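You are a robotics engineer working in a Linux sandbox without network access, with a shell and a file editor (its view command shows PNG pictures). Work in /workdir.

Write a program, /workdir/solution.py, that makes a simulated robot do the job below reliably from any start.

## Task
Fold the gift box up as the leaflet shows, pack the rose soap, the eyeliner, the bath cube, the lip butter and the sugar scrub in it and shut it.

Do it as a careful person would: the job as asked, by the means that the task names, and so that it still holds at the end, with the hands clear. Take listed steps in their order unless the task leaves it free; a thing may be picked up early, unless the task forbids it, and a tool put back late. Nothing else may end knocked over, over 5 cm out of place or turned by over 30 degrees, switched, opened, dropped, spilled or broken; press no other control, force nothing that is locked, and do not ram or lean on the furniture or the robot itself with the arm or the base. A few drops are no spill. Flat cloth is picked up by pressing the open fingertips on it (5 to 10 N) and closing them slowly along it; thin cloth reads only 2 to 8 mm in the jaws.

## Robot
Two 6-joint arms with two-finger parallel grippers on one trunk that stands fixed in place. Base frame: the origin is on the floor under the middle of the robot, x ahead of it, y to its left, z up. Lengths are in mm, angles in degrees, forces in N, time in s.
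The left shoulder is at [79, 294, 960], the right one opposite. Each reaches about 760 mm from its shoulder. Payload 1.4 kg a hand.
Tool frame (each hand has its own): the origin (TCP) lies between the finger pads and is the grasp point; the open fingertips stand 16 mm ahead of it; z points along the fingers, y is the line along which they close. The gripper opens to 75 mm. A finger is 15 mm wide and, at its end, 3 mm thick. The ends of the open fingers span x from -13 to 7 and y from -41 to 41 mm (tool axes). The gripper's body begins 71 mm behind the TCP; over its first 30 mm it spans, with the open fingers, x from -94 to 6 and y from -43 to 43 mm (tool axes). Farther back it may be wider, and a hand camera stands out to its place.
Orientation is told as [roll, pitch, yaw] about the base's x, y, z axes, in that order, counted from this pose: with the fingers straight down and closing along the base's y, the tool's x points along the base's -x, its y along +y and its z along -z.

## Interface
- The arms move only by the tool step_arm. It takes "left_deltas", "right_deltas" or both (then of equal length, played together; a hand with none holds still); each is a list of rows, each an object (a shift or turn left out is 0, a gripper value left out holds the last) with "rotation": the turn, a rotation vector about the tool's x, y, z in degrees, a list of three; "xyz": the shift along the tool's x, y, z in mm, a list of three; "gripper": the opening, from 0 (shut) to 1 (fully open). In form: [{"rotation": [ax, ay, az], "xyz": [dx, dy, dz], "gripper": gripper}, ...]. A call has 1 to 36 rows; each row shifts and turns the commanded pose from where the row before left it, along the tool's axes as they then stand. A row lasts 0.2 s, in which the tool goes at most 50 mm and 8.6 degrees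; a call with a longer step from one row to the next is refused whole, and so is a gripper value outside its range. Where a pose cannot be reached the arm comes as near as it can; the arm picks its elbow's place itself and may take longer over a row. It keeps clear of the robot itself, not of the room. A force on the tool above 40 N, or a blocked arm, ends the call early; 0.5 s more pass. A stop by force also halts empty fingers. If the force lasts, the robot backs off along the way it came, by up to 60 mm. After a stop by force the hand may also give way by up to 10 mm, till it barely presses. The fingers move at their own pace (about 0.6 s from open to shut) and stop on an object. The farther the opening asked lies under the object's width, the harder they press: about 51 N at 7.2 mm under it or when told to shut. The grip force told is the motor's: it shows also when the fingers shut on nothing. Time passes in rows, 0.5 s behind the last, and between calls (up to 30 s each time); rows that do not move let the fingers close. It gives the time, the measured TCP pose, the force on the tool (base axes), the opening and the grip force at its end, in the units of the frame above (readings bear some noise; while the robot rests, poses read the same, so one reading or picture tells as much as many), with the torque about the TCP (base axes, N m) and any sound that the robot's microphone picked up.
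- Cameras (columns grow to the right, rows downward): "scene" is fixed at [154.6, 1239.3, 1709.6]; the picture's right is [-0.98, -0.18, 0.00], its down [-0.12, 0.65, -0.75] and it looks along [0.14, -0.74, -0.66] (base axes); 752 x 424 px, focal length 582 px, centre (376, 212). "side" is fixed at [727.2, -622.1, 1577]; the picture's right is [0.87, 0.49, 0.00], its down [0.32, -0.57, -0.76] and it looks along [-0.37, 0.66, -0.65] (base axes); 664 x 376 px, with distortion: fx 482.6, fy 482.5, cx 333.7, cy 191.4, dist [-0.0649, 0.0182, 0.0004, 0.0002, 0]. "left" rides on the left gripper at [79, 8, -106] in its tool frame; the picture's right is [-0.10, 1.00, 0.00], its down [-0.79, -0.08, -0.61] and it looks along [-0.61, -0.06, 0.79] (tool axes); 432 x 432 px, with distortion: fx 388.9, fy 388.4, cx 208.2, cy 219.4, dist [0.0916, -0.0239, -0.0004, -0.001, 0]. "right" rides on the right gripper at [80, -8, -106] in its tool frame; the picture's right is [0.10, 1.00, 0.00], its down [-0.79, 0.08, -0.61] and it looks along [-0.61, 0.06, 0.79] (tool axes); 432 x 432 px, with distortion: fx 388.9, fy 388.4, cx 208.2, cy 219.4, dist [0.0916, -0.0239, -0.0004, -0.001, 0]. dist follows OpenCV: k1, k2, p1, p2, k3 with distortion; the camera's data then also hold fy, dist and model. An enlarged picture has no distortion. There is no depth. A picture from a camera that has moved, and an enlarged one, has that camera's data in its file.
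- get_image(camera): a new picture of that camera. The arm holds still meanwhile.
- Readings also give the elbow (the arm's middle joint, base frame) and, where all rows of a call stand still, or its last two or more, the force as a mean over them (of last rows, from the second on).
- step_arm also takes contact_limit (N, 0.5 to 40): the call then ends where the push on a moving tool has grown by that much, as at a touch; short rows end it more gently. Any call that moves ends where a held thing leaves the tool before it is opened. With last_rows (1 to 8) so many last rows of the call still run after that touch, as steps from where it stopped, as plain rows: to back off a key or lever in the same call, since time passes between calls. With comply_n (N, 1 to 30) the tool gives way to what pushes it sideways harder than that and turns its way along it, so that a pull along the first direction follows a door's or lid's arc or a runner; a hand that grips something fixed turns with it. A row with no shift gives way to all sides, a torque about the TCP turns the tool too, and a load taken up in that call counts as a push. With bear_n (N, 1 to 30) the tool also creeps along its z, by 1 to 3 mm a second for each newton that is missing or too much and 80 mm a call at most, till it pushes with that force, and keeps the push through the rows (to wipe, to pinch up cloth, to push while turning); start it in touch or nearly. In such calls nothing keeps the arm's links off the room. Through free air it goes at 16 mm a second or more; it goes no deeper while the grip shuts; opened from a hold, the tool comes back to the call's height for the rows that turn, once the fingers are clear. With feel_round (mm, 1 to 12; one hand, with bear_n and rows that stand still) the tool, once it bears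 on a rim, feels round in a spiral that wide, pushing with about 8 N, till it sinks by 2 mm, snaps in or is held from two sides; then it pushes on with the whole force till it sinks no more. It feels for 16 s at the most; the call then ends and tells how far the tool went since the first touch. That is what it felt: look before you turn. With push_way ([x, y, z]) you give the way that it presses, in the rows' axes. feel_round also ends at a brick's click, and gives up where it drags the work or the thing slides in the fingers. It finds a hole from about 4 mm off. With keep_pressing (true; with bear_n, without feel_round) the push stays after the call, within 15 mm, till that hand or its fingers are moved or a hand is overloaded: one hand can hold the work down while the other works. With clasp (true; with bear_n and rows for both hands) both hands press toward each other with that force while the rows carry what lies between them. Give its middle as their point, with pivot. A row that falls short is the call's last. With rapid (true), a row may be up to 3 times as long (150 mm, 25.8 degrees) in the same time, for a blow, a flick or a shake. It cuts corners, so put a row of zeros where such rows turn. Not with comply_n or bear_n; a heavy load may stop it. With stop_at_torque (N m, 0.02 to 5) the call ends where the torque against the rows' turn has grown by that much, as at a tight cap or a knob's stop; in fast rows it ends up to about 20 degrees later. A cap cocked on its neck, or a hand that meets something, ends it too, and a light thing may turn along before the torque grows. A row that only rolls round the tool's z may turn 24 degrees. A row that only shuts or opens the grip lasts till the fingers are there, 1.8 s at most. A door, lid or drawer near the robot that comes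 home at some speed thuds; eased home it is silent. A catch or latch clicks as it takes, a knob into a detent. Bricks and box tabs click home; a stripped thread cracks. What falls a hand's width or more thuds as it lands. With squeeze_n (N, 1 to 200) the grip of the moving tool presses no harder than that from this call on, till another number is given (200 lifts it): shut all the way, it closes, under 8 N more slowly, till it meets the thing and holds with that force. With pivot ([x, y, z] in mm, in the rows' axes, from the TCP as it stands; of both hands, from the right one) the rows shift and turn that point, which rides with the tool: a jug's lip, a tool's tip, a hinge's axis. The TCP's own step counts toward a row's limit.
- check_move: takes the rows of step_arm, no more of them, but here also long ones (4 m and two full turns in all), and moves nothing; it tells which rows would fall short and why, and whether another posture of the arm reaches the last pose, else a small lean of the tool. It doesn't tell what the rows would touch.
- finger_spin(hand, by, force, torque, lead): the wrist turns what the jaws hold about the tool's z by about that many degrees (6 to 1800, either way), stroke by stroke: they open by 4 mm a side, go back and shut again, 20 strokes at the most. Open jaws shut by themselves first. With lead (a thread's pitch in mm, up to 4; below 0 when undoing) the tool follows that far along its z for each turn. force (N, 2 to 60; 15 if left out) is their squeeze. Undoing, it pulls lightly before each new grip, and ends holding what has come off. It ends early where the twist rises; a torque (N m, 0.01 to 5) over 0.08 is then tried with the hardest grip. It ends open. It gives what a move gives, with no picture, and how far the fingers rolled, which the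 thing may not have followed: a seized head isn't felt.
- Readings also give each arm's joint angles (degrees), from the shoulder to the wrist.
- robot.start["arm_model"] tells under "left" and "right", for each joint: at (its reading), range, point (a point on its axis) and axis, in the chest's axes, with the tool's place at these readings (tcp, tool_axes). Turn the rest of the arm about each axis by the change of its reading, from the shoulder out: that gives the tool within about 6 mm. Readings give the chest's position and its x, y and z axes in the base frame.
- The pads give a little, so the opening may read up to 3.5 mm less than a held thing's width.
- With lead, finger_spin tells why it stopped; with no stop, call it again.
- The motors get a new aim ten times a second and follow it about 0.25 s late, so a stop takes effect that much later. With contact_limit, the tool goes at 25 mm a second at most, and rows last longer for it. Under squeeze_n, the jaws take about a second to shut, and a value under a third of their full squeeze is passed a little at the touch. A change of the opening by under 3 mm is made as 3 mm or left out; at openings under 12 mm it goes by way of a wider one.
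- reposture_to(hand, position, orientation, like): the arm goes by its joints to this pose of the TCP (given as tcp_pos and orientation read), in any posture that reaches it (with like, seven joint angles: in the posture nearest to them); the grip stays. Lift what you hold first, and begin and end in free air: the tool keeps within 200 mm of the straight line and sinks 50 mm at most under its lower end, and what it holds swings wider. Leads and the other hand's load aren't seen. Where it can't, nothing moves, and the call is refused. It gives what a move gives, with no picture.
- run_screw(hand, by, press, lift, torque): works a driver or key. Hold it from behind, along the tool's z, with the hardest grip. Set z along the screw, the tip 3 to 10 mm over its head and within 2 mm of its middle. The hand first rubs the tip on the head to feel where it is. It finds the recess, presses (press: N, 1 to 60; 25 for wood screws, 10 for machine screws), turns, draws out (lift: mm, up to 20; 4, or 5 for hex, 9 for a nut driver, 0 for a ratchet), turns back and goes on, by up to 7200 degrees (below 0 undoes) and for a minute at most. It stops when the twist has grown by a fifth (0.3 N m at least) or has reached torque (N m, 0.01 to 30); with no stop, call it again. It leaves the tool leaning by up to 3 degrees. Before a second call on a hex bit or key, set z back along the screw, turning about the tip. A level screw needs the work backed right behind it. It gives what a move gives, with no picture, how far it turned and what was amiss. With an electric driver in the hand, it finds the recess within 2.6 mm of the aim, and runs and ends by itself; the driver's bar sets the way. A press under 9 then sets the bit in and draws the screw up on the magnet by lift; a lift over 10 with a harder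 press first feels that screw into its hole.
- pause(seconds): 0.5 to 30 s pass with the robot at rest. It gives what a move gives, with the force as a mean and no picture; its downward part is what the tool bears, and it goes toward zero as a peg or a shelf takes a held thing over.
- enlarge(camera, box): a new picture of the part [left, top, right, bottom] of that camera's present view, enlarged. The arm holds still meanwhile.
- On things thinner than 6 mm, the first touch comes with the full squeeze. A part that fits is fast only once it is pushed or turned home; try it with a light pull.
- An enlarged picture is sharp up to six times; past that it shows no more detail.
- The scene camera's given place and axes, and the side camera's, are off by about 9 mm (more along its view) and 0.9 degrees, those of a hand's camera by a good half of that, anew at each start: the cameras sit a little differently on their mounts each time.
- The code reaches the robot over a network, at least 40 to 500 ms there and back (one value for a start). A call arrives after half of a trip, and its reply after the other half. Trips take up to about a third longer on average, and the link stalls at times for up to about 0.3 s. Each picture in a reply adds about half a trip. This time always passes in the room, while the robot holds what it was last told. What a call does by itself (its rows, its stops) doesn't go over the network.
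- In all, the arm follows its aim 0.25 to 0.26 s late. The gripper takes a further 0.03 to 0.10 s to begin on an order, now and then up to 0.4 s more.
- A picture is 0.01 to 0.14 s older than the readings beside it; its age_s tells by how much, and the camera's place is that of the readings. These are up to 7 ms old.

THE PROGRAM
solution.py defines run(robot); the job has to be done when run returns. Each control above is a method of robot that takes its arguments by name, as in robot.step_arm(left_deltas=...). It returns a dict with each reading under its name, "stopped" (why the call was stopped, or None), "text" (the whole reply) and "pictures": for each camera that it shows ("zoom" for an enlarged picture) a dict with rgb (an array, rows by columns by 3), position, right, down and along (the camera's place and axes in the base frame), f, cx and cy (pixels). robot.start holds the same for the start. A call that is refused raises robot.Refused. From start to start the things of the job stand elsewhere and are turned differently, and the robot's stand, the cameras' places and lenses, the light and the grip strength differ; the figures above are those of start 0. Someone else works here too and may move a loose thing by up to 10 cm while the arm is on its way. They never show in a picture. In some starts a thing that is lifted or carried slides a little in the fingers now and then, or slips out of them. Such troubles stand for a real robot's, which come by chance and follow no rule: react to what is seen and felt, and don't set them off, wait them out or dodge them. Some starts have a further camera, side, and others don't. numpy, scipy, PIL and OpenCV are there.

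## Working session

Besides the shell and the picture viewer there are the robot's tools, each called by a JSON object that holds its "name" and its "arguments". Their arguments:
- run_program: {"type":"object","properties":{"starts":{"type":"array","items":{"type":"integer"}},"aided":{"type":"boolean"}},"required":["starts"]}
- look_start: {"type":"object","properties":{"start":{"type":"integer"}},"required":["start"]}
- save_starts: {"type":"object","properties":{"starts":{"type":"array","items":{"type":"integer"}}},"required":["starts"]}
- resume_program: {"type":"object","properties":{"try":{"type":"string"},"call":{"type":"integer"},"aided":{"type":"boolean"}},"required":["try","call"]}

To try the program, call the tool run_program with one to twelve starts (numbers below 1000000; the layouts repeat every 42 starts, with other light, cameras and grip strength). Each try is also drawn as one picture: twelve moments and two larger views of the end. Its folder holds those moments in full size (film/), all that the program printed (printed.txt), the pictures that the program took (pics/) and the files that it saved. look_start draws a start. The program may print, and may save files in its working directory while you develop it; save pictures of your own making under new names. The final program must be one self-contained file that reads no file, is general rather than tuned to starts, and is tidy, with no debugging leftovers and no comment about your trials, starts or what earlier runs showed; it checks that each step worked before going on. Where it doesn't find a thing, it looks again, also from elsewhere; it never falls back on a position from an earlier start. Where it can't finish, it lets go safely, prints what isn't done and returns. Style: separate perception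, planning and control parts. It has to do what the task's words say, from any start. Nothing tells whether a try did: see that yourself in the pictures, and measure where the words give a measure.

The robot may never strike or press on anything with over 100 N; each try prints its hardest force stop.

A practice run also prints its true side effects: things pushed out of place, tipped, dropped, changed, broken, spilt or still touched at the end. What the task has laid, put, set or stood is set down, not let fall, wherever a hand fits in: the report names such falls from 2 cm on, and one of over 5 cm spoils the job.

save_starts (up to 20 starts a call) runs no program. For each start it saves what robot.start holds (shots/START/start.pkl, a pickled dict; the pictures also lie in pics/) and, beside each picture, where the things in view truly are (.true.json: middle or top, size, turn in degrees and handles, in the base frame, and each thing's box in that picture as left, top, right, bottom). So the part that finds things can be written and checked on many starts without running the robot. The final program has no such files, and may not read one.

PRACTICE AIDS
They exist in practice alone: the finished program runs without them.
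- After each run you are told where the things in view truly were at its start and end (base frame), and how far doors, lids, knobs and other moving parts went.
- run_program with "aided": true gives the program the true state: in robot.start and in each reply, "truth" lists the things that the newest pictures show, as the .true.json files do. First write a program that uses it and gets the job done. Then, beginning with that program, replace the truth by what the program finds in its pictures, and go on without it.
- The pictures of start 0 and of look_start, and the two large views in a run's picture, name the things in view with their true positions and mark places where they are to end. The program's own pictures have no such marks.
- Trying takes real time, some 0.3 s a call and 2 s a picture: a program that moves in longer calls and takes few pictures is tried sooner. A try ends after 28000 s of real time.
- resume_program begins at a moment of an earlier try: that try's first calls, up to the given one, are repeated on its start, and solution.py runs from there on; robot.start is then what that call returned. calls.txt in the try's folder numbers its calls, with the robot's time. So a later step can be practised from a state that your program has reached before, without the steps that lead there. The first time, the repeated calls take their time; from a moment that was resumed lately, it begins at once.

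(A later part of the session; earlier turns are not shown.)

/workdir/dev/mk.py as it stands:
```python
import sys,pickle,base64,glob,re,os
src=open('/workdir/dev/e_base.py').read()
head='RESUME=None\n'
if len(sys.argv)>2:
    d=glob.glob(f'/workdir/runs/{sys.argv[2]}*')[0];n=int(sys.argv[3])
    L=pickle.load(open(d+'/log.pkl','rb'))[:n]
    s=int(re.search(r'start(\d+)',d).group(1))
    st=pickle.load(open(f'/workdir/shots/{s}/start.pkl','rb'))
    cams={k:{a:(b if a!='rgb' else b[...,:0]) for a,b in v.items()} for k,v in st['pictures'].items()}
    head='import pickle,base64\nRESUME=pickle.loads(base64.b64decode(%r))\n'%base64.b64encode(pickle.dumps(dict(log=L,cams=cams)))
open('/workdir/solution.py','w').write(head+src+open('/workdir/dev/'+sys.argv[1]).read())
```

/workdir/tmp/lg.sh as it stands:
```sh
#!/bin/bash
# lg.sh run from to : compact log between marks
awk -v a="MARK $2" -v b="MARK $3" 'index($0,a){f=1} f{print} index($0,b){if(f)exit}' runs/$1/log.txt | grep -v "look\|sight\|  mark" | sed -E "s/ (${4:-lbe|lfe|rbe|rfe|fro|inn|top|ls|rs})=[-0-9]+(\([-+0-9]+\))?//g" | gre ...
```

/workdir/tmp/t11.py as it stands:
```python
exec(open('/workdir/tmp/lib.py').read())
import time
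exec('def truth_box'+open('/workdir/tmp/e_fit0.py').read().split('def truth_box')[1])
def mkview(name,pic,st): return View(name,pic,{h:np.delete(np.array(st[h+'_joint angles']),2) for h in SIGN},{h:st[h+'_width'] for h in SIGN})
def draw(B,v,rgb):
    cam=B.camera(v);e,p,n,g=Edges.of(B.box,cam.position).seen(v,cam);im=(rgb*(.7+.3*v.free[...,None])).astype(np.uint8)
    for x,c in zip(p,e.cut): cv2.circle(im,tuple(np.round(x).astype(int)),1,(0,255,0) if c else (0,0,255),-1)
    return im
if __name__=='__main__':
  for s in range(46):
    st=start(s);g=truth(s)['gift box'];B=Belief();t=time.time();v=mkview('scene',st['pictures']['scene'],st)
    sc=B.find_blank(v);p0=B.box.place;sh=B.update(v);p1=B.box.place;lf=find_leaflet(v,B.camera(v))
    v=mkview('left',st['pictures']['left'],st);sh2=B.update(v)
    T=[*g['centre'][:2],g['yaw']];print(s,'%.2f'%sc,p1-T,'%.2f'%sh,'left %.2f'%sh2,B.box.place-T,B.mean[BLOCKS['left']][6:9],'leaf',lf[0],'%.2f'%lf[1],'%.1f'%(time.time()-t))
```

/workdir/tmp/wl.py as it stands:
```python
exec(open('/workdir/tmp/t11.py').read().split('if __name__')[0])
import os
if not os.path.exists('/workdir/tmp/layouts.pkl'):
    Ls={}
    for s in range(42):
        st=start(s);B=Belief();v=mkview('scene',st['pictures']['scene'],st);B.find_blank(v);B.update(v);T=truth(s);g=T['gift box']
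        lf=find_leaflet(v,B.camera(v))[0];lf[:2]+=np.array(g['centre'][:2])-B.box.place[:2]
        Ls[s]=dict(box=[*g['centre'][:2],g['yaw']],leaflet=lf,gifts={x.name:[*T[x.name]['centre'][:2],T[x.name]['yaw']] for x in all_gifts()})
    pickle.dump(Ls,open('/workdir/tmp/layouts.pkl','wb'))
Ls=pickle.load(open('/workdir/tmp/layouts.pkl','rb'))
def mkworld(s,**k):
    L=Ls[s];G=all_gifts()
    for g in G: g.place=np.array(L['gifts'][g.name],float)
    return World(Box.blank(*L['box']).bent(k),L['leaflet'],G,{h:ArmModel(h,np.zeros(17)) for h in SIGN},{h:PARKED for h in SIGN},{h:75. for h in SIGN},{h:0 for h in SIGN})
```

```bash
cd /workdir; cat src/i_pairs.py; cat src/g_paths.py
```

```text
# ======================================================================================
# Planning: folding with two hands
# ======================================================================================

@dataclass(frozen=True, eq=False)
class Move:
    """What one hand does: it comes from `hover` to the first of its steps; `work` names the panels it may touch.

    `boxes` holds the box's state at each step. The hand stays a while after `peak` steps, so that the crease sets.
    """
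    side: str
    hover: Step
    steps: list
    work: tuple
    cost: float
    boxes: list = None
    peak: int = None

    def key_steps(self):
        return self.steps[:-1:max(len(self.steps) // 8, 1)] + [self.steps[-1], self.hover]

    def room(self, world):
        if not self.boxes:
            return world.room(self.side, self.key_steps(), self.work)
        room = replace(world, box=self.boxes[0]).room(self.side, [self.hover, self.steps[0]], self.work)
        for i in range(len(self.steps) - 1, 0, -4):
            if room > 0:
                room = min(room, replace(world, box=self.boxes[i]).room(self.side, [self.steps[i]], self.work))
        return room


def feasible(world, moves, count):
    """The cheapest moves that an arm can make, with their cost and spheres."""
    found = []
    for move in sorted(moves, key=lambda move: move.cost):
        room = move.room(world)
        if room > 0:
            found.append((move.cost + 0.5 * max(12 - room, 0), move, world.spheres(move.side, move.key_steps())))
            if len(found) == count:
                break
    return found


def plan_one(world, moves):
    """The best of some moves while the other arm stays where it is."""
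    plans = [Plan(cost + 0.03 * world.effort(move.side, world.posture(move.side, move.hover)), (move,))
             for cost, move, _ in feasible(world, moves, 10)]
    return min(plans, key=lambda plan: plan.cost, default=Plan())


def plan_pair(world, holds, moves):
    """The best pair of a hold for one hand and a move for the other."""
    best, pairs = Plan(), []
    for side in SIGN:
        if found := feasible(world.alone(side), [move for move in moves if move.side == side], 30):
            pairs += itertools.product(feasible(world.alone(OTHER[side]), [hold for hold in holds if hold.side != side], 200), found)
    for (hold_cost, hold, holding), (move_cost, move, moving) in sorted(pairs, key=lambda pair: pair[0][0] + pair[1][0]):
        if hold_cost + move_cost >= best.cost:
            break
        room = min((between_arms(moving, centres) - RADII).min() for centres in holding[:-1])
        cost = hold_cost + move_cost + 0.5 * max(20 - room, 0)
        if room > 0 and cost < best.cost:
            best = Plan(cost, (hold, move))
    return best


def holds_on(box, side, spots, force):
    """Ways to press panels that lie on the table down with the shut fingers; a spot is panel, u, v and cost."""
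    holds = []
    for (name, u, v, cost), yaw, lean in itertools.product(spots, range(0, 360, 30), (0, 15, -15, 28, -28)):
        step = fingertip_at(box.at(u, v, CARD), hand_axes(heading(yaw), 0, lean), -UP, force)
        hover = step.pressing(NO_FORCE).shifted(UP * HOVER)
        holds.append(Move(side, hover, [step], (name, "front", "top"), cost + 0.5 * abs(lean)))
    return holds


def ear_pushes(box, side, ear, peak):
    """Ways to push an ear round with the shut fingers.

    At first the fingertips lead and push low, or else the side wall would tip in and jam the ear on the card below.
    """
    signs = np.sign(PANELS[ear].hinge)
    angles = np.linspace(box[ear] - 24, peak, int((peak - box[ear]) / 12) + 4)
    bent = [box.bent({ear: angle}) for angle in angles]
    touches = [(b.on(ear, *signs * [81.5 + 12, 83.2 + 44], -CARD / 2), b.rotations[INDEX[ear], :, 2]) for b in bent]
    touches = [(flat(point, max(point[2], TABLE_Z + 11)), toward) for point, toward in touches]
    outward, inward = signs[0] * box.axes[:, 0], -signs[1] * box.axes[:, 1]
    moves = []
    for yaw, lean, slant in itertools.product(range(-120, 121, 20), (0, 12, -12, 24), (0, 8, 16, -10)):
        upright = hand_axes(turn(UP * yaw) @ cross(inward, UP), 0, lean)
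        slanted = [turn(cross(UP, outward) * slant * np.clip((100 - angle) / 70, 0, 1)) @ upright for angle in angles]
        early = max(finger_lead(axes, unit(flat(toward)), 38) for axes, (_, toward) in zip(slanted[1:5], touches[1:]))
        leads = [max(finger_lead(axes, toward, 38), 0) for axes, (_, toward) in zip(slanted, touches)]
        if max(leads) < 26:
            steps = [fingertip_at(point - toward * lead, axes, toward, 0.01 * max(angle, 0))
                     for (point, toward), lead, axes, angle in zip(touches, leads, slanted, angles)]
            cost = 0.2 * abs(lean) + 0.1 * abs(slant) + 0.4 * max(leads[5:], default=0) + max(early + 2, 0)
            moves.append(Move(side, steps[0].shifted(UP * 60), steps, (ear,), cost))
    return moves


def plan_ear(world, ear):
    """One hand holds the blank down while the other pushes an ear in."""
    box, sign = world.box, np.sign(PANELS[ear].hinge[0])
    if "front" in ear:
        holds = holds_on(box, "left", [("base", -30 * sign, 40, 0), ("back", 0, 125, 0), ("lid", 0, 170, 3)], 22)
        holds += holds_on(box, "right", [("inner", -55 * sign, -175, 10), ("inner", -20 * sign, -185, 10)], 22)
    else:
        holds = holds_on(box, "right", [("front", u, -120, 0) for u in (0, -45, 45)], 22)
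    return plan_pair(world, holds, [move for side in SIGN for move in ear_pushes(box, side, ear, 150)])


# Angles of the front wall, its top and the inner wall; how far out the finger bears on that; tilt and opening of the hand.
ROLL = ((50, 3, 20, 24, 42, 0), (70, 3, 20, 27, 30, 0), (86, 4, 22, 29, 15, 0), (89, 13, 38, 30, 10, 26), (87, 28, 42, 33, 8, 46),
        (85, 36, 56, 36, 5, 52), (85, 38, 75, 37, 0, 52), (86, 42, 92, 38, 0, 46), (88, 46, 106, 39, 0, 36), (89, 52, 116, 41, 0, 24),
        (90, 58, 120, 43, 0, 13))
FRONT_WALL = ("front", "top", "inner", "left front ear", "right front ear")
CREASE = 120.0  # the moment at which a long crease yields, in N mm


def front_rolls(box, side):
    """Ways to raise the front wall and roll the inner wall over the ears.

    The shut fingers lift the flap and carry it up. Then the jaws open: the inner finger wipes the inner wall over and
    down, starting near its root so that the wall's top bends first, and the outer one comes down behind the wall.
    """
    outward = -box.axes[:, 1]
    _, reach, height = box.local(box.on("inner", 0, -197.4, -CARD / 2))
    low = max(height / 2 - 2, 4)
    keys = [(box.at(0, v, up), NO_FORCE, tilt, 0) for v, up, tilt in ((reach - 10, low, 45), (reach + 8, low, 45), (-168, 28, 48))]
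    for front, top, inner, radius, tilt, opening in ROLL:
        bent = box.bent({"front": front, "top": top, "inner": inner})
        slope = front + top + inner
        wipe = np.clip(abs(slope - 180) / 60, 0, 0.5)
        force = np.array([0, -wipe, 1]) * CREASE / (radius + 7) if opening else UP * CREASE / (radius + 60)
        keys.append((bent.on("inner", 0, -146.3 - radius, -CARD / 2 - 2.5 * max(sind(slope - tilt), 0)),
                     bent.rotations[INDEX["inner"]] @ force, tilt, opening))
    moves = []
    for u, lean, flip in itertools.product((-50, -42, -56), (22, 30, 14), (1, -1)):
        steps = []
        for point, force, tilt, opening in keys:
            contact = np.array([7 * np.sign(lean), -flip * opening / 2, 0])
            pose = Pose.placing(contact, point + u * box.axes[:, 0], hand_axes(outward, -tilt, lean, flip))
            steps.append(Step(pose, opening, force, contact))
        moves.append(Move(side, steps[0].shifted(UP * 45), steps + [replace(steps[-1], opening=0)], FRONT_WALL,
                          0.3 * abs(u + 50) + 0.8 * abs(lean - 22)))
    return moves


def ridge_presses(box, side):
    """Ways to press the far end of the rolled wall's top down with the shut fingers."""
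    presses = []
    for u, yaw, lean, tilt in itertools.product((72, 64), range(0, 360, 15), (0, 12, -12, 24, -24), (0, 12, -12)):
        step = Step(Pose(box.at(u, -80, 60), box.axes @ hand_axes(heading(yaw), tilt, lean)), 0)
        presses.append(Move(side, step.shifted(UP * 40), [step], FRONT_WALL + ("right side",),
                            0.4 * abs(lean) + 0.4 * abs(tilt) + 20 * abs(sind(yaw))))
    return presses


def plan_roll(world):
    """The left hand holds the floor down while the right one rolls the front wall, and then presses that wall home."""
    box = world.box
    rolled = replace(world, box=box.bent(dict(zip(FRONT_WALL, ROLL[-1][:3]))))
    rolls, presses = [], ridge_presses(box, "left")
    for _, roll, _ in feasible(world.alone("right"), front_rolls(box, "right"), 4):
        pinch = roll.steps[-2]
        press = plan_one(rolled.with_arm("right", world.posture("right", pinch), pinch.opening), presses)
        if press.moves:
            rolls.append(replace(roll, cost=roll.cost + press.cost))
    spots = [("base", u, v, 0.1 * (v - 30) + 0.2 * (u + 45)) for u in (0, -25, -45) for v in (30, 48)]
    return plan_pair(world, holds_on(box, "left", spots, 26), rolls)


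# ======================================================================================
# Planning: free space
# ======================================================================================

NO_FORCE = np.zeros(3)
JOINT_COST = np.array([1.0, 1.0, 0.9, 0.6, 0.5, 0.3])
PARKED = np.array([-65.0, -5.0, 100.0, 70.0, 90.0, 0.0])


@dataclass(frozen=True, eq=False)
class Step:
    """A point on a hand's way: its true pose, its opening, and the force that a point of it presses with."""
    pose: Pose
    opening: float
    force: np.ndarray = field(default_factory=NO_FORCE.copy)
    contact: np.ndarray = field(default_factory=NO_FORCE.copy)

    def shifted(self, shift):
        return replace(self, pose=self.pose.shifted(shift))

    def pressing(self, force):
        return replace(self, force=force)

    def toward(self, other, share):
        return Step(self.pose.toward(other.pose, share), *[(1 - share) * getattr(self, name) + share * getattr(other, name)
                                                           for name in ("opening", "force", "contact")])

    def line(self, other, count):
        return [self.toward(other, (i + 1) / count) for i in range(count)]


@dataclass(frozen=True, eq=False)
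class Plan:
    """Moves, one after the other or side by side, and what they cost; none if the work can't be done."""
    cost: float = np.inf
    moves: tuple = ()


def finger_lead(axes, toward, depth):
    """How far the shut fingers, at a depth behind their end, stand ahead of that end in a direction."""
    way = toward @ axes
    return depth * (0.84 * max(-way[0], 0) + 0.16 * abs(way[1]) - way[2])


def fingertip_at(point, axes, toward, force=0.0):
    """The step at which the shut fingers, pushing toward a direction, touch a point."""
    contact = np.clip(30 * toward @ axes, [-7, -2.5, 0], [7, 2.5, 0])
    return Step(Pose.placing(contact, point, axes), 0.0, force * toward, contact)


def between_arms(centres, others):
    """Distance of spheres' centres to the spheres of the other arm, beyond a margin."""
    return (spatial.distance.cdist(centres.reshape(-1, 3), others) - RADII).min(1).reshape(centres.shape[:-1]) - 22


@dataclass(frozen=True, eq=False)
class World:
    """What the arms have to keep clear of."""
    box: Box
    leaflet: np.ndarray
    gifts: list
    models: dict
    postures: dict
    openings: dict
    doubts: dict
    table: Table = None

    def with_arm(self, side, posture, opening):
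        return replace(self, postures={**self.postures, side: posture}, openings={**self.openings, side: opening})

    def alone(self, side):
        return self.with_arm(OTHER[side], None, 0)

    def without(self, *gifts):
        return replace(self, gifts=[gift for gift in self.gifts if gift not in gifts])

    def beyond_things(self, point):
        return min(self.box.distances(point[None]).min(), beyond_leaflet(point, self.leaflet) - 20,
                   *[gift.distance(point) for gift in self.gifts])

    def rooms(self, side, postures, opening, work=None):
        """The room between an arm and each panel or other thing, beyond the margins: things x postures.

        `work` names the panels that the fingers of a working hand may touch; they may touch the table, too.
        """
        postures, free = np.atleast_2d(postures), work is None
        centres = self.models[side].spheres(postures, opening)
        radii = RADII + self.doubts[side]
        panels = np.full((len(NAMES), *centres.shape[:2]), 100.0)
        low = centres[..., 2] - radii < self.box.corners()[:, 2].max() + 60
        touched = np.outer(np.isin(NAMES, work or ()), np.broadcast_to(FINGERS, low.shape)[low])
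        panels[:, low] = np.where(touched, 100, self.box.distances(centres[low]))
        room = [*panels - (10 if free else 2), centres[..., 2] - TABLE_Z - (28 if free else np.where(FINGERS, -np.inf, 5)),
                beyond_leaflet(centres, self.leaflet) - 20, np.where(UPPER_ARM, np.inf, beyond_trunk(centres) - 5)]
        room += [gift.distance(centres) - (10 if free else 3) for gift in self.gifts]
        if self.postures[OTHER[side]] is not None:
            other = self.models[OTHER[side]].spheres(self.postures[OTHER[side]], self.openings[OTHER[side]])
            room.append(between_arms(centres, other))
        own = np.linalg.norm(centres[:, HAND, None] - centres[:, None, UPPER_ARM], axis=-1) - RADII[HAND, None] - RADII[UPPER_ARM]
        return np.vstack([(room - radii).min(2), own.min((1, 2)) - 15, 2 * (joint_room(postures) - 3)])

    def clearance(self, side, postures, opening, work=None):
        return self.rooms(side, postures, opening, work).min(0)

    def room(self, side, steps, work=None):
        """The least room on a hand's way; negative if it can't be gone, or if it bears down where the table may end."""
        model, openings, postures = self.models[side], [step.opening for step in steps], []
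        for step in steps:
            postures.append(model.posture(step.pose))
            if joint_room(postures[-1]) < 3:
                return 2 * (joint_room(postures[-1]) - 3)
        aims = np.array([posture + model.give(posture, step.force, step.contact) for posture, step in zip(postures, steps)])
        trunk = beyond_trunk(arm_spheres(side, aims, openings)[:, ~UPPER_ARM]) - RADII[~UPPER_ARM]
        return min(self.clearance(side, postures, openings, work).min(), trunk.min() - 10, 2 * joint_room(aims).min() - 2,
                   *[32 - self.table.beyond(step.pose.at(step.contact)) for step in steps if step.force[2] < -8])

    def spheres(self, side, steps):
        model = self.models[side]
        return model.spheres(np.array([model.posture(step.pose) for step in steps]), [step.opening for step in steps])

    def effort(self, side, posture):
        """How far an arm has to turn its joints to get to a posture."""
        return np.abs((posture - self.postures[side]) * JOINT_COST).max()

    def posture(self, side, step):
        return self.models[side].posture(step.pose)

    def stiffness(self, side, step):
        return self.models[side].stiffness(self.posture(side, step))

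    def route(self, side, goal, opening):
        """Postures that lead an arm to a goal through free space, or None. Near its ends it may be as close to a thing as they are."""
        start, random = self.postures[side], np.random.default_rng(0)
        ends = np.array([start, goal])
        tight = np.minimum(self.rooms(side, ends, opening) - 1, 0)[:, None]

        def free_part(a, b):
            way = np.linspace(a, b, int(np.abs((b - a) * JOINT_COST).max() / 2) + 2)[1:]
            allowed = np.minimum((tight + 0.5 * np.abs((way[:, None] - ends) * JOINT_COST).max(-1)).min(2), 0)
            blocked = np.flatnonzero((self.rooms(side, way, opening) < allowed).any(0))
            return (way[max(blocked[0] - 2, 0)] if blocked[0] > 1 else None, False) if len(blocked) else (b, True)

        def extend(tree, target):
            branch = min(tree, key=lambda path: np.linalg.norm((path[-1] - target) * JOINT_COST))
            end, whole = free_part(branch[-1], target)
            if end is not None:
                tree.append(branch + [end])
            return end is not None, whole

        trees = [[start]], [[goal]]
        path = [start, goal] if free_part(start, goal)[1] else None
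        for attempt in range(400):
            if path:
                break
            grown, met = trees[attempt % 2], trees[1 - attempt % 2]
            target = grown[0][0] + random.normal([0, -12, -6, 8, 0, 0], 6 + attempt / 6)
            if extend(grown, np.clip(target, JOINT_LOW + 4, JOINT_HIGH - 4))[0] and extend(met, grown[-1][-1])[1]:
                path = trees[0][-1] + trees[1][-1][-2::-1]
        while path and (skips := [i for i in range(1, len(path) - 1) if free_part(path[i - 1], path[i + 1])[1]]):
            del path[skips[0]]
        return path and path[1:]


def lookouts(world, side, targets, distances, random, count=40):
    """Free postures from which a hand's camera sees one of some points, from within a range of distances."""
    postures = []
    for _ in range(15 * count):
        axes = turn([*random.uniform(-45, 45, 2), 0]) @ hand_axes(heading(random.uniform(0, 360)))
        sight = axes @ LENS_ALONG[side]
        if sight[2] < -0.55:
            eye = targets[random.integers(len(targets))] - sight * random.uniform(*distances)
            postures.append(world.models[side].posture(Pose.placing(LENS[side], eye, axes)))
    postures = np.array(postures)[joint_room(np.array(postures)) > 8]
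    return postures[world.clearance(side, postures, JAWS) > 8][:count] if len(postures) else postures
```

```bash
cd /workdir; cat tmp/why.py; echo ------; cat tmp/t23.py; echo ------; cat dev2/all.py; echo -----; cat dev2/mk.py; ls dev2
```

```text
exec(open('/workdir/tmp/t23.py').read().split('if __name__')[0])
def why(w,side,step,work=()):
    m=w.models[side];q=m.posture(step.pose);c=m.spheres(q,step.opening);out={'joint':2*(joint_room(q)-3)}
    d=w.box.distances(c)-RADII
    for i,n in enumerate(NAMES): out[n]=(d[i][~FINGERS] if n in work else d[i]).min()-2
    out['table']=(c[:,2]-TABLE_Z-RADII)[~FINGERS].min()-5;out['leaf']=(beyond_leaflet(c,w.leaflet)-RADII).min()-20;out['trunk']=(beyond_trunk(c)-RADII)[~UPPER_ARM].min()-5
    for g in w.gifts: out[g.name]=(g.distance(c)-RADII).min()-3
    if w.postures[OTHER[side]] is not None: out['arm']=(between_arms(c,w.models[OTHER[side]].spheres(w.postures[OTHER[side]],w.openings[OTHER[side]]))-RADII).min()
    return {k:int(v) for k,v in out.items() if v<2},q
------
exec(open('/workdir/tmp/wl.py').read())
def from_mark(run,n):
    R=pickle.loads(pickle.load(open(f'/workdir/runs/{run}/dev.pkl' if isinstance(run,str) else f'/workdir/tmp/dev{run}.pkl','rb'))['marks'][n]);G=all_gifts()
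    for g,d in zip(G,R['gifts']): vars(g).update(d)
    B=Belief();B.mean,B.covariance=R['mean'],R['cov']
    return R,B,World(B.box,R['job']['leaflet'],G,{h:B.model(h) for h in SIGN},{h:np.delete(np.array(R['reading'][h+'_joint angles']),2) for h in SIGN},R['jaws'],{h:0 for h in SIGN})
if __name__=='__main__' and len(sys.argv)==1:
    R,B,w=from_mark('033_start4',95);print(B.mean[:16]);box=w.box
    hold,move=plan_pair(w,holds_on(box,'right',[('front',u,-120,0) for u in (0,-45,45)],22),[m for s in SIGN for m in ear_pushes(box,s,'left back ear',145)])
    for s in (move.hover,move.steps[0],move.steps[-1]): q=w.models['left'].posture(s.pose,True);print(q,hand_pose('left',q).backed(16).point,w.room('left',[s],move.work))
    fl=FLAPS['right side']
    for flip in (1,-1):
        st=Pry('left',fl,*fl.section(box),40,0,flip);print(st.angle,[w.room('left',[s],('base','right side')) for s in st.key_steps()])
------
run = whole(TASKS[:2] if RESUME else ())
-----
import sys,pickle,glob
src=''.join(open(f).read() for f in sorted(glob.glob('/workdir/src/*.py')))
if len(sys.argv)>1:
    res=None
    if len(sys.argv)>2:
        d=[f'/workdir/runs/{sys.argv[2]}']
        M=pickle.load(open(d[0]+'/dev.pkl','rb'))['marks'];n=int(sys.argv[3]);res=(n,M[n])
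    src+=open('/workdir/dev2/harness.py').read()+'RESUME=%r\n'%(res,)+open('/workdir/dev2/common.py').read()+open('/workdir/dev2/'+sys.argv[1]).read()
open('/workdir/solution.py','w').write(src);compile(src,'s','exec')
all.py
common.py
harness.py
mk.py
x1.py
x10.py
x11.py
x2.py
x3.py
x4.py
x5.py
x6.py
x7.py
x8.py
x9.py
y1.py
```

```bash
cd /workdir; bash tmp/lg.sh 053_start48 roll_front fold_lid_flaps | cut -c1-330 | tail -50
```

```text
(no output)
```

```bash
cd /workdir; cat tmp/lg.sh; grep -n "MARK" runs/053_start48/log.txt; tail -60 runs/053_start48/log.txt | cut -c1-300
```

```text
#!/bin/bash
# lg.sh run from to : compact log between marks
awk -v a="MARK $2" -v b="MARK $3" 'index($0,a){f=1} f{print} index($0,b){if(f)exit}' runs/$1/log.txt | grep -v "look\|sight\|  mark" | sed -E "s/ (${4:-lbe|lfe|rbe|rfe|fro|inn|top|ls|rs})=[-0-9]+(\([-+0-9]+\))?//g" | grep -v " touch\| move \| carry" | cut -c1-170
13:MARK find_box 25 t43 wall77 cpu4 420,95,24 
42:MARK find_gifts 91 t126 wall231 cpu11 420,95,24 
117:MARK fold_sides 177 t301 wall668 cpu18 418,93,23 ls=84 rs=81
186:MARK fold_ears 265 t458 wall1035 cpu27 392,140,1 inn=20 lbe=82 lfe=90 ls=81 rfe=83 rs=74
244:MARK find_gifts 343 t589 wall1312 cpu35 386,160,0 fro=51 inn=67 lbe=82 lfe=89 ls=84 rbe=86 rfe=83 rs=82
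261:MARK find_gifts 363 t638 wall1425 cpu59 386,160,0 fro=51 inn=67 lfe=89 ls=84 rfe=83 rs=82 top=9
281:MARK find_gifts 389 t699 wall1565 cpu86 386,160,0 fro=51 inn=67 lbe=82 lfe=89 ls=84 rfe=83 rs=82 top=9
  insist #318 t552 l [-44.3  46.2  76.1] tilt-0.2 F [-1  0  0] w0.0/0 g41 | 387,143,1 fro=90 inn=117 lbe=82 lfe=90 ls=85 rbe=86 rfe=90 top=21
  insist #319 t554 r [-56.  -75.2 102.4] tilt-2.4 F [ 0  0 -3] w59.2/59 g0 | 386,160,0 fro=51 inn=67 lbe=82 lfe=89 ls=84 rbe=86 rs=82 top=9
  look #322 scene 0.98 [ 2.4 -5.2  0. ] 
  look #324 left 0.82 [ 2.  -4.9 -0. ] top+21
  look #326 left 0.76 [ 1.8 -4.7 -0. ] top+21
  look #328 left 0.68 [ 1.7 -4.8 -0.1] inn-24
SEEN n4 387,155,0 fro=53 inn=43(-24) lbe=82 lfe=89 ls=85 rbe=87 rfe=84 rs=82 top=31(+22)
WRONG None {'top': np.float64(22.303910620340886), 'inner': np.float64(-23.91876406928914)} [ 1.7 -4.8 -0.1]
  mark 328
  sight #329 scene rs 0.37 [479 161 -86] err [-16 354 -69] tilt 0 z740
  sight #331 right rs 1.20 [ 496 -193  -17] err [0 0 0] tilt 0 z740
  sight #332 scene bc 1.16 [ 402 -262  -16] err [2 0 4] tilt 0 z740
  sight #334 right bc 1.20 [ 399 -261  -21] err [0 0 0] tilt 0 z740
  sight #335 scene lb 1.18 [ 324 -284    0] err [ 2 -2  0] tilt 0 z740
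  sight #337 right lb 1.20 [ 321 -281    0] err [0 1 0] tilt 0 z740
  sight #338 scene ss 0.69 [ 503 -311    0] err [ 0 -9  0] tilt 0 z740
  sight #340 right ss 1.20 [ 503 -301    0] err [0 0 0] tilt 0 z740
  sight #341 scene eye 0.86 [ 364 -174   -5] err [-1  1 -1] tilt 0 z740
  sight #343 right eye 1.20 [ 364 -175   -4] err [-1  0  0] tilt 0 z740
MARK find_gifts 343 t589 wall1312 cpu35 386,160,0 fro=51 inn=67 lbe=82 lfe=89 ls=84 rbe=86 rfe=83 rs=82
TROUBLE 343 the hands find no room to roll the front wall
  look #346 scene 0.98 [ 1.9 -5.  -0. ] 
  look #348 right 0.87 [ 1.9 -4.6 -0. ] top+21 inn-25
SEEN n2 387,155,0 fro=51 inn=42(-25) lbe=82 lfe=89 ls=85 rbe=87 rfe=83 rs=82 top=30(+21)
WRONG None {'top': np.float64(21.438036440461765), 'inner': np.float64(-24.61783578514266)} [ 1.9 -4.6 -0. ]
  mark 348
  sight #349 scene rs 0.43 [452 228 -37] err [-43 421 -20] tilt 0 z740
  sight #351 right rs 1.20 [ 496 -194  -17] err [ 0 -1  0] tilt 0 z740
  sight #352 scene bc 0.37 [ 426 -522   -3] err [  26 -260   17] tilt 0 z740
  sight #354 right bc 1.20 [ 398 -260  -20] err [-1  1  0] tilt 0 z740
  sight #355 scene lb 0.30 [ 434 -521    0] err [ 112 -239    0] tilt 0 z740
  sight #357 right lb 1.20 [ 320 -280    0] err [-1  2  0] tilt 0 z740
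  sight #358 scene ss 0.95 [ 507 -307    0] err [ 4 -5  0] tilt 0 z740
  sight #360 right ss 1.20 [ 503 -301    0] err [0 0 0] tilt 0 z740
  sight #361 scene eye 0.37 [ 437 -515  -56] err [  71 -338  -52] tilt 0 z740
  sight #363 right eye 1.18 [ 364 -175   -4] err [-1  1  0] tilt 0 z740
MARK find_gifts 363 t638 wall1425 cpu59 386,160,0 fro=51 inn=67 lfe=89 ls=84 rfe=83 rs=82 top=9
TROUBLE 363 the hands find no room to roll the front wall
  look #366 scene 0.99 [ 1.9 -4.7 -0. ] 
  look #368 left 0.78 [ 1.6 -4.6 -0.1] top+22 inn-24
SEEN n2 387,155,0 fro=52 inn=43(-24) lbe=83 lfe=89 ls=85 rbe=87 rfe=83 rs=82 top=31(+22)
WRONG None {'top': np.float64(22.385381184424503), 'inner': np.float64(-23.511642354094597)} [ 1.6 -4.6 -0.1]
  mark 368
  sight #369 scene rs 0.66 [ 506 -187  -87] err [ 10   4 -70] tilt 0 z740
  sight #371 right rs 1.20 [ 494 -191  -17] err [-1  0  0] tilt 0 z740
  sight #372 scene bc 0.63 [ 254 -541  -41] err [-145 -280  -20] tilt 0 z740
  sight #374 right bc 0.00 None 
  sight #376 right bc 1.19 [ 398 -259  -20] err [-1  2  0] tilt 0 z740
  sight #377 scene lb 0.58 [ 317 -280    0] err [-4  2  0] tilt 0 z740
  sight #379 right lb 1.20 [ 322 -280    0] err [0 1 0] tilt 0 z740
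  sight #380 scene ss 0.55 [ 500 -288    0] err [-2 13  0] tilt 0 z740
  sight #382 right ss 1.20 [ 503 -300    0] err [0 1 0] tilt 0 z740
  sight #383 scene eye 0.47 [313 112 -57] err [-52 289 -53] tilt 0 z740
  sight #385 left eye 0.49 [253  83 -93] err [-112  260  -89] tilt 0 z740
  sight #387 left eye 0.45 [293  73 -85] err [-72 250 -81] tilt 0 z740
  sight #389 right eye 1.15 [ 366 -176   -4] err [0 0 0] tilt 0 z740
MARK find_gifts 389 t699 wall1565 cpu86 386,160,0 fro=51 inn=67 lbe=82 lfe=89 ls=84 rfe=83 rs=82 top=9
TROUBLE 389 the hands find no room to roll the front wall
Not done: roll the front wall, fold the lid's flaps, fold the back wall up, pack the gifts, shut the lid, draw the hands back. Reason: the hands find no room to roll the front wall.
END t699 386,160,0 fro=51 inn=67 lbe=82 lfe=89 ls=84 rfe=83 rs=82 top=9
```

```bash
cd /workdir; cat dev2/harness.py dev2/common.py; cat tmp/wl.py
```

```text
# ---------------- dev harness ----------------
import pickle, time, traceback, sys
np.set_printoptions(precision=1, suppress=True, linewidth=200)
LOGF = open('log.txt', 'w'); say = print
def print(*a): say(*a, file=LOGF, flush=True)
DEV = dict(calls=0, views=[], marks={}, log=[], truth={})
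def tname(n): return n.replace('gift box ','').replace(' wall','').replace('wall ','').replace('lid wing','wing').replace('lid flap','tuck')
def short(n): return ''.join(w[0] for w in n.split()) if ' ' in n else n[:3]
_call0 = Hands._call
def _call(self, tool, **a):
    if self.reading['time'] > 3200: raise RuntimeError('dev time limit')
    r = _call0(self, tool, **a); DEV['calls'] += 1
    for t in r.get('truth') or []: DEV['truth'][tname(t['name'])] = dict(t, call=DEV['calls'])
    DEV['log'].append(dict(call=DEV['calls'], tool=tool, r={k: v for k, v in self.reading.items() if k not in ('pictures', 'arm_model')}))
    if r.get('stopped') or 'out of reach' in r.get('text', ''): print('  STOP', DEV['calls'], str(r['stopped'])[:90], [x[:150] for x in r['text'].split('\n') if 'reach' in x])
    snd = [x for x in r.get('text', '').split('\n') if any(w in x.lower() for w in ('sound', 'click', 'thud', 'heard'))]
    if snd: print('  SOUND', DEV['calls'], snd)
    return r
Hands._call = _call
def tangles(): return {n: t['now'] for n, t in DEV['truth'].items() if 'now' in t}
def tplace():
    g = DEV['truth'].get('gift box'); return np.array([*g['centre'][:2], g['yaw']]) if g else np.zeros(3)
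def tstr():
    g = DEV['truth'].get('gift box')
    if not g: return ''
    return '%d,%d,%d%s ' % (*tplace(), ' T%d' % g['tilt'] if g['tilt'] else '') + ' '.join('%s=%.0f%s' % (short(n), a, '' if DEV['truth'][n]['call'] == DEV['calls'] else '?') for n, a in sorted(tangles().items()) if abs(a) > 1.5 and (DEV['truth'][n]['call'] == DEV['calls'] or VERBOSE > 1))
def show(job, side, tag=''):
    h = job.hands; P = h.pose(side); p = job.box.local(P.point); y = P.axes[:, 1]
    print(' ', tag, '#%d t%.0f' % (DEV['calls'], h.reading['time']), side[0], p, 'tilt%.1f' % np.degrees(np.arcsin(y[2] * np.sign(y @ (P.point - job.box.centre)))), 'F', np.round(h.reading[side + '_wrist_force']).astype(int), 'w%.1f/%.0f g%.0f' % (h.width(side), h.jaws[side], h.reading[side + '_grip_force']), '|', tstr())
VERBOSE = 1
JOB = []
_follow0 = Hands.follow
def _follow(self, ways, **k):
    r = _follow0(self, ways, **k)
    if JOB and VERBOSE > 0 and max(map(len, ways.values())) > 2:
        for side in ways: show(JOB[0], side, sys._getframe(1).f_code.co_name[:6])
    return r
Hands.follow = _follow
_play0 = Hands._play
def _play(self, ways, **k):
    r = _play0(self, ways, **k)
    if not r and 'body' in self.reading['text']:
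        for side, w in ways.items():
            d = np.array([beyond_trunk(arm_spheres(side, a, o))[~UPPER_ARM] - RADII[~UPPER_ARM] for a, o in w]); i = d.min(0).argmin()
            print('   trunk', d.min(1), 'sphere', (SPHERE_CENTRE[~UPPER_ARM][i] - ZERO_HAND.point) @ ZERO_HAND.axes, SPHERE_LINK[~UPPER_ARM][i], 'aim', w[-1][0])
    return r
Hands._play = _play
_view0 = Hands._view
def _view(self, name, picture):
    v = _view0(self, name, picture); v.call = DEV['calls']; v.meta = {k: x for k, x in picture.items() if k != 'rgb'}; v.jpg = cv2.imencode('.png', picture['rgb'])[1]
    return v
Hands._view = _view
_update0 = Belief.update
def _update(self, view, *a, **k):
    rec = dict(call=view.call, name=view.name, meta=view.meta, png=view.jpg, postures=view.postures, openings=view.openings, mean=self.mean.copy(), cov=self.covariance.copy(), args=(a, k), group=DEV.get('group'), truth=copy.deepcopy(DEV['truth']))
    DEV['views'].append(rec); s = _update0(self, view, *a, **k); rec['after'] = self.mean.copy(); rec['share'] = s
    if VERBOSE > 0:
        T = tangles(); d = ' '.join('%s%+.0f' % (short(n), self.box[n] - T[n]) for n in T if n in INDEX and DEV['truth'][n]['call'] == DEV['calls'] and abs(self.box[n] - T[n]) > 4)
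        print('  look #%d %s %.2f' % (view.call, view.name, s), self.box.place - tplace(), d)
    return s
Belief.update = _update
def mark(job, tag, quiet=False):
    h = job.hands
    DEV['marks'][DEV['calls']] = pickle.dumps(dict(tag=tag, mean=job.belief.mean, cov=job.belief.covariance, aims=h.aims, trims=h.trims, jaws=h.jaws, truth=DEV['truth'],
        reading={k: v for k, v in h.reading.items() if k not in ('pictures', 'arm_model', 'truth')}, start=DEV['start'],
        gifts=[dict(vars(g)) for g in job.gifts], table=job.table and job.table.reaches, job={k: v for k, v in vars(job).items() if k not in ('belief', 'hands', 'gifts', 'table') and not callable(v)}))
    if quiet: return print('  mark', DEV['calls'])
    print('MARK', tag, DEV['calls'], 't%.0f' % h.reading['time'], 'wall%.0f cpu%.0f' % (time.time() - T0, time.process_time()), tstr())
T0 = time.time()
class _Start:
    def __init__(s, robot, start): s.robot, s.start, s.Refused = robot, start, robot.Refused
    def __getattr__(s, k): return getattr(s.robot, k)
def begin(robot, cls):
    if RESUME is None:
        st = robot.start
        DEV['start'] = {**{k: v for k, v in st.items() if k not in ('pictures', 'arm_model', 'truth')}, 'pictures': {n: {**p, 'rgb': p['rgb'].shape} for n, p in st['pictures'].items()}}
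        for t in st.get('truth') or []: DEV['truth'][tname(t['name'])] = dict(t, call=0)
        return cls(robot)
    R = pickle.loads(RESUME[1]); DEV['calls'] = RESUME[0]; DEV['start'] = R['start']; DEV['truth'] = R['truth']
    job = cls(_Start(robot, {**R['start'], 'pictures': {n: {**p, 'rgb': np.zeros(p['rgb'], np.uint8)} for n, p in R['start']['pictures'].items()}}))
    h = job.hands; h.reading.update(R['reading']); h.reading.update(robot.start); h.aims, h.trims, h.jaws = R['aims'], R['trims'], R['jaws']
    job.belief.mean, job.belief.covariance = R['mean'], R['cov']; vars(job).update(R['job'])
    job.table = Table.__new__(Table); job.table.reaches = R['table']
    for g, d in zip(job.gifts, R['gifts']): vars(g).update(d)
    return job
def true_gifts(job):
    for g in job.gifts:
        t = DEV['truth'].get(g.name)
        if t: g.place = np.array([*t['centre'][:2], t['yaw']]) + np.r_[(job.box.place - tplace())[:2], 0]; g.level = t['foot_top_z'][0]
def true_angles(job, spread=2):
    for n, a in tangles().items():
        if n in INDEX and abs(job.box[n] - a) > 1.5 and DEV['truth'][n]['call'] == DEV['calls']: job.belief.expect_angle(n, a, spread)
def dump():
    pickle.dump({k: DEV[k] for k in ('views', 'marks', 'log')}, open('dev.pkl', 'wb'))
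def wrap_run(body, cls):
    def run(robot):
        try: JOB.append(begin(robot, cls)); body(JOB[0])
        except Exception: print(traceback.format_exc()); say(traceback.format_exc()[-300:])
        finally: dump()
    return run
def snap(job, name, tag, box=None):
    h = job.hands; r = h._call('enlarge', camera=name, box=box) if box else h._call('get_image', camera=name)
    DEV['snaps'] = DEV.get('snaps', 0) + 1
    cv2.imwrite('s%03d_%s.png' % (DEV['snaps'], tag), r['pictures']['zoom' if box else name]['rgb'][..., ::-1])
def mstr(job, m):
    if isinstance(m, Stroke): return '%s %s a%.0f in%.0f top%d lean%d K%.1f' % (type(m).__name__, short(m.flap.creases[-1]), m.angle, m.inside, m.top, m.lean, job.world.stiffness(m.side, m.start))
    p = m.steps[0].pose; return '%s at %s z %s x %s c%.0f' % (m.side[0], job.box.local(p.point).astype(int), np.round(p.axes[:, 2] @ job.box.axes, 1), np.round(p.axes[:, 0] @ job.box.axes, 1), m.cost)
def hook(cls, name, before=None, after=None):
    f = getattr(cls, name)
    def g(job, *a, **k):
        t = time.process_time()
        if before: before(job, *a)
        r = f(job, *a, **k)
        if after: after(job, r, time.process_time() - t, *a)
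        return r
    setattr(cls, name, g)
def fresh(): return {n: a for n, a in tangles().items() if n in INDEX and DEV['truth'][n]['call'] > DEV.get('since', 0)}
RESCUE = False
def _inspect(job):
    DEV['since'] = DEV['calls']; DEV['group'] = DEV['calls']; err = None
    try: _inspect0(job)
    except Trouble as e: err = e
    DEV['group'] = None; T = fresh(); bad = {n: job.box[n] - a for n, a in T.items() if abs(job.box[n] - a) > 5}; d = job.box.place - tplace()
    print('SEEN', 'n%d' % sum(v['call'] > DEV['since'] for v in DEV['views']), '%d,%d,%d' % tuple(job.box.place), ' '.join('%s=%.0f' % (short(n), job.box[n]) + ('(%+.0f)' % (job.box[n] - T[n]) if abs(job.box[n] - T.get(n, job.box[n])) > 2 else '') for n in sorted(NAMES[1:]) if abs(job.box[n]) > 5 or n in bad))
    if T and (bad or err or np.abs(d).max() > 20):
        print('WRONG', err, bad, d)
        if RESCUE:
            for n, a in T.items():
                if n in bad or job.belief.spread(n) > 3: job.belief.expect_angle(n, a, 1.5)
            job.belief.expect(place=tplace() + getattr(job, 'off', 0), shift=3); job.look('scene'); job.look_well(job.idle, (220, 380)); err = None
    elif T: job.off = d
    if err: raise err
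    if not job.busy: mark(job, 'seen', True)
_inspect0 = Worker.inspect; Worker.inspect = _inspect
_init0 = Trouble.__init__
def _tinit(self, *a): Exception.__init__(self, *a); print('TROUBLE', DEV['calls'], *a)
Trouble.__init__ = _tinit
TASKS = 'find_box find_gifts fold_sides fold_ears roll_front fold_lid_flaps raise_back pack shut'.split()
for _n in TASKS: hook(Folder, _n, after=lambda job, r, t, n=_n: mark(job, n))
hook(Folder, 'arrange', after=lambda job, r, t, p, work: print('PLAN', DEV['calls'], '%.0fs' % t, ' | '.join(mstr(job, m) for m in r)))
hook(Folder, 'slide', before=lambda job, m: print('SLIDE', job.box.place, m.boxes[-1].place, m.work[:1], mstr(job, m)))
def gerr(job, g, place):
    t = DEV['truth'].get(g.name)
    return '' if not t or place is None else 'err %s tilt %s z%.0f' % (np.r_[place[:2] - t['centre'][:2] - getattr(job, 'off', np.zeros(3))[:2], 0 if g.round else wrap(place[2] - t['yaw'], 180)].astype(int), t['tilt'], t['foot_top_z'][0])
def _sight(job, r, t, g, view):
    print('  sight #%d' % view.call, view.name, short(g.name), '%.2f' % r[0], None if r[1] is None else r[1].astype(int), gerr(job, g, r[1]))
    DEV['views'].append(dict(call=view.call, name=view.name, meta=view.meta, png=view.jpg, postures=view.postures, openings=view.openings, mean=job.belief.mean.copy(), cov=job.belief.covariance.copy(), truth=copy.deepcopy(DEV['truth']), gift=g.name, leaflet=job.leaflet, found=r))
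hook(Carrier, 'sight', after=_sight)
hook(Carrier, 'reach_for', after=lambda job, r, t, g, *a: print('CARRY', DEV['calls'], g.name, r[0].side, r[0].across, r[0].lean, g.place.astype(int), r[1].astype(int)))
hook(Carrier, 'carry', after=lambda job, *a: mark(job, 'carried', True))
hook(Hands, 'grip', after=lambda h, r, t, side, o: show(JOB[0], side, 'grip'))
_run0 = run
def whole(skip=(), stop=None):
    def body(job):
        globals()['Folder'] = lambda robot: job
        for n in list(skip) + (TASKS[TASKS.index(stop):] if stop else []): setattr(job, n, lambda: None)
        _run0(job.hands.robot); print('END t%.0f' % job.hands.reading['time'], tstr())
    return wrap_run(body, Folder)
exec(open('/workdir/tmp/t11.py').read().split('if __name__')[0])
import os
if not os.path.exists('/workdir/tmp/layouts.pkl'):
    Ls={}
    for s in range(42):
        st=start(s);B=Belief();v=mkview('scene',st['pictures']['scene'],st);B.find_blank(v);B.update(v);T=truth(s);g=T['gift box']
        lf=find_leaflet(v,B.camera(v))[0];lf[:2]+=np.array(g['centre'][:2])-B.box.place[:2]
        Ls[s]=dict(box=[*g['centre'][:2],g['yaw']],leaflet=lf,gifts={x.name:[*T[x.name]['centre'][:2],T[x.name]['yaw']] for x in all_gifts()})
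    pickle.dump(Ls,open('/workdir/tmp/layouts.pkl','wb'))
Ls=pickle.load(open('/workdir/tmp/layouts.pkl','rb'))
def mkworld(s,**k):
    L=Ls[s];G=all_gifts()
    for g in G: g.place=np.array(L['gifts'][g.name],float)
    return World(Box.blank(*L['box']).bent(k),L['leaflet'],G,{h:ArmModel(h,np.zeros(17)) for h in SIGN},{h:PARKED for h in SIGN},{h:75. for h in SIGN},{h:0 for h in SIGN})
```

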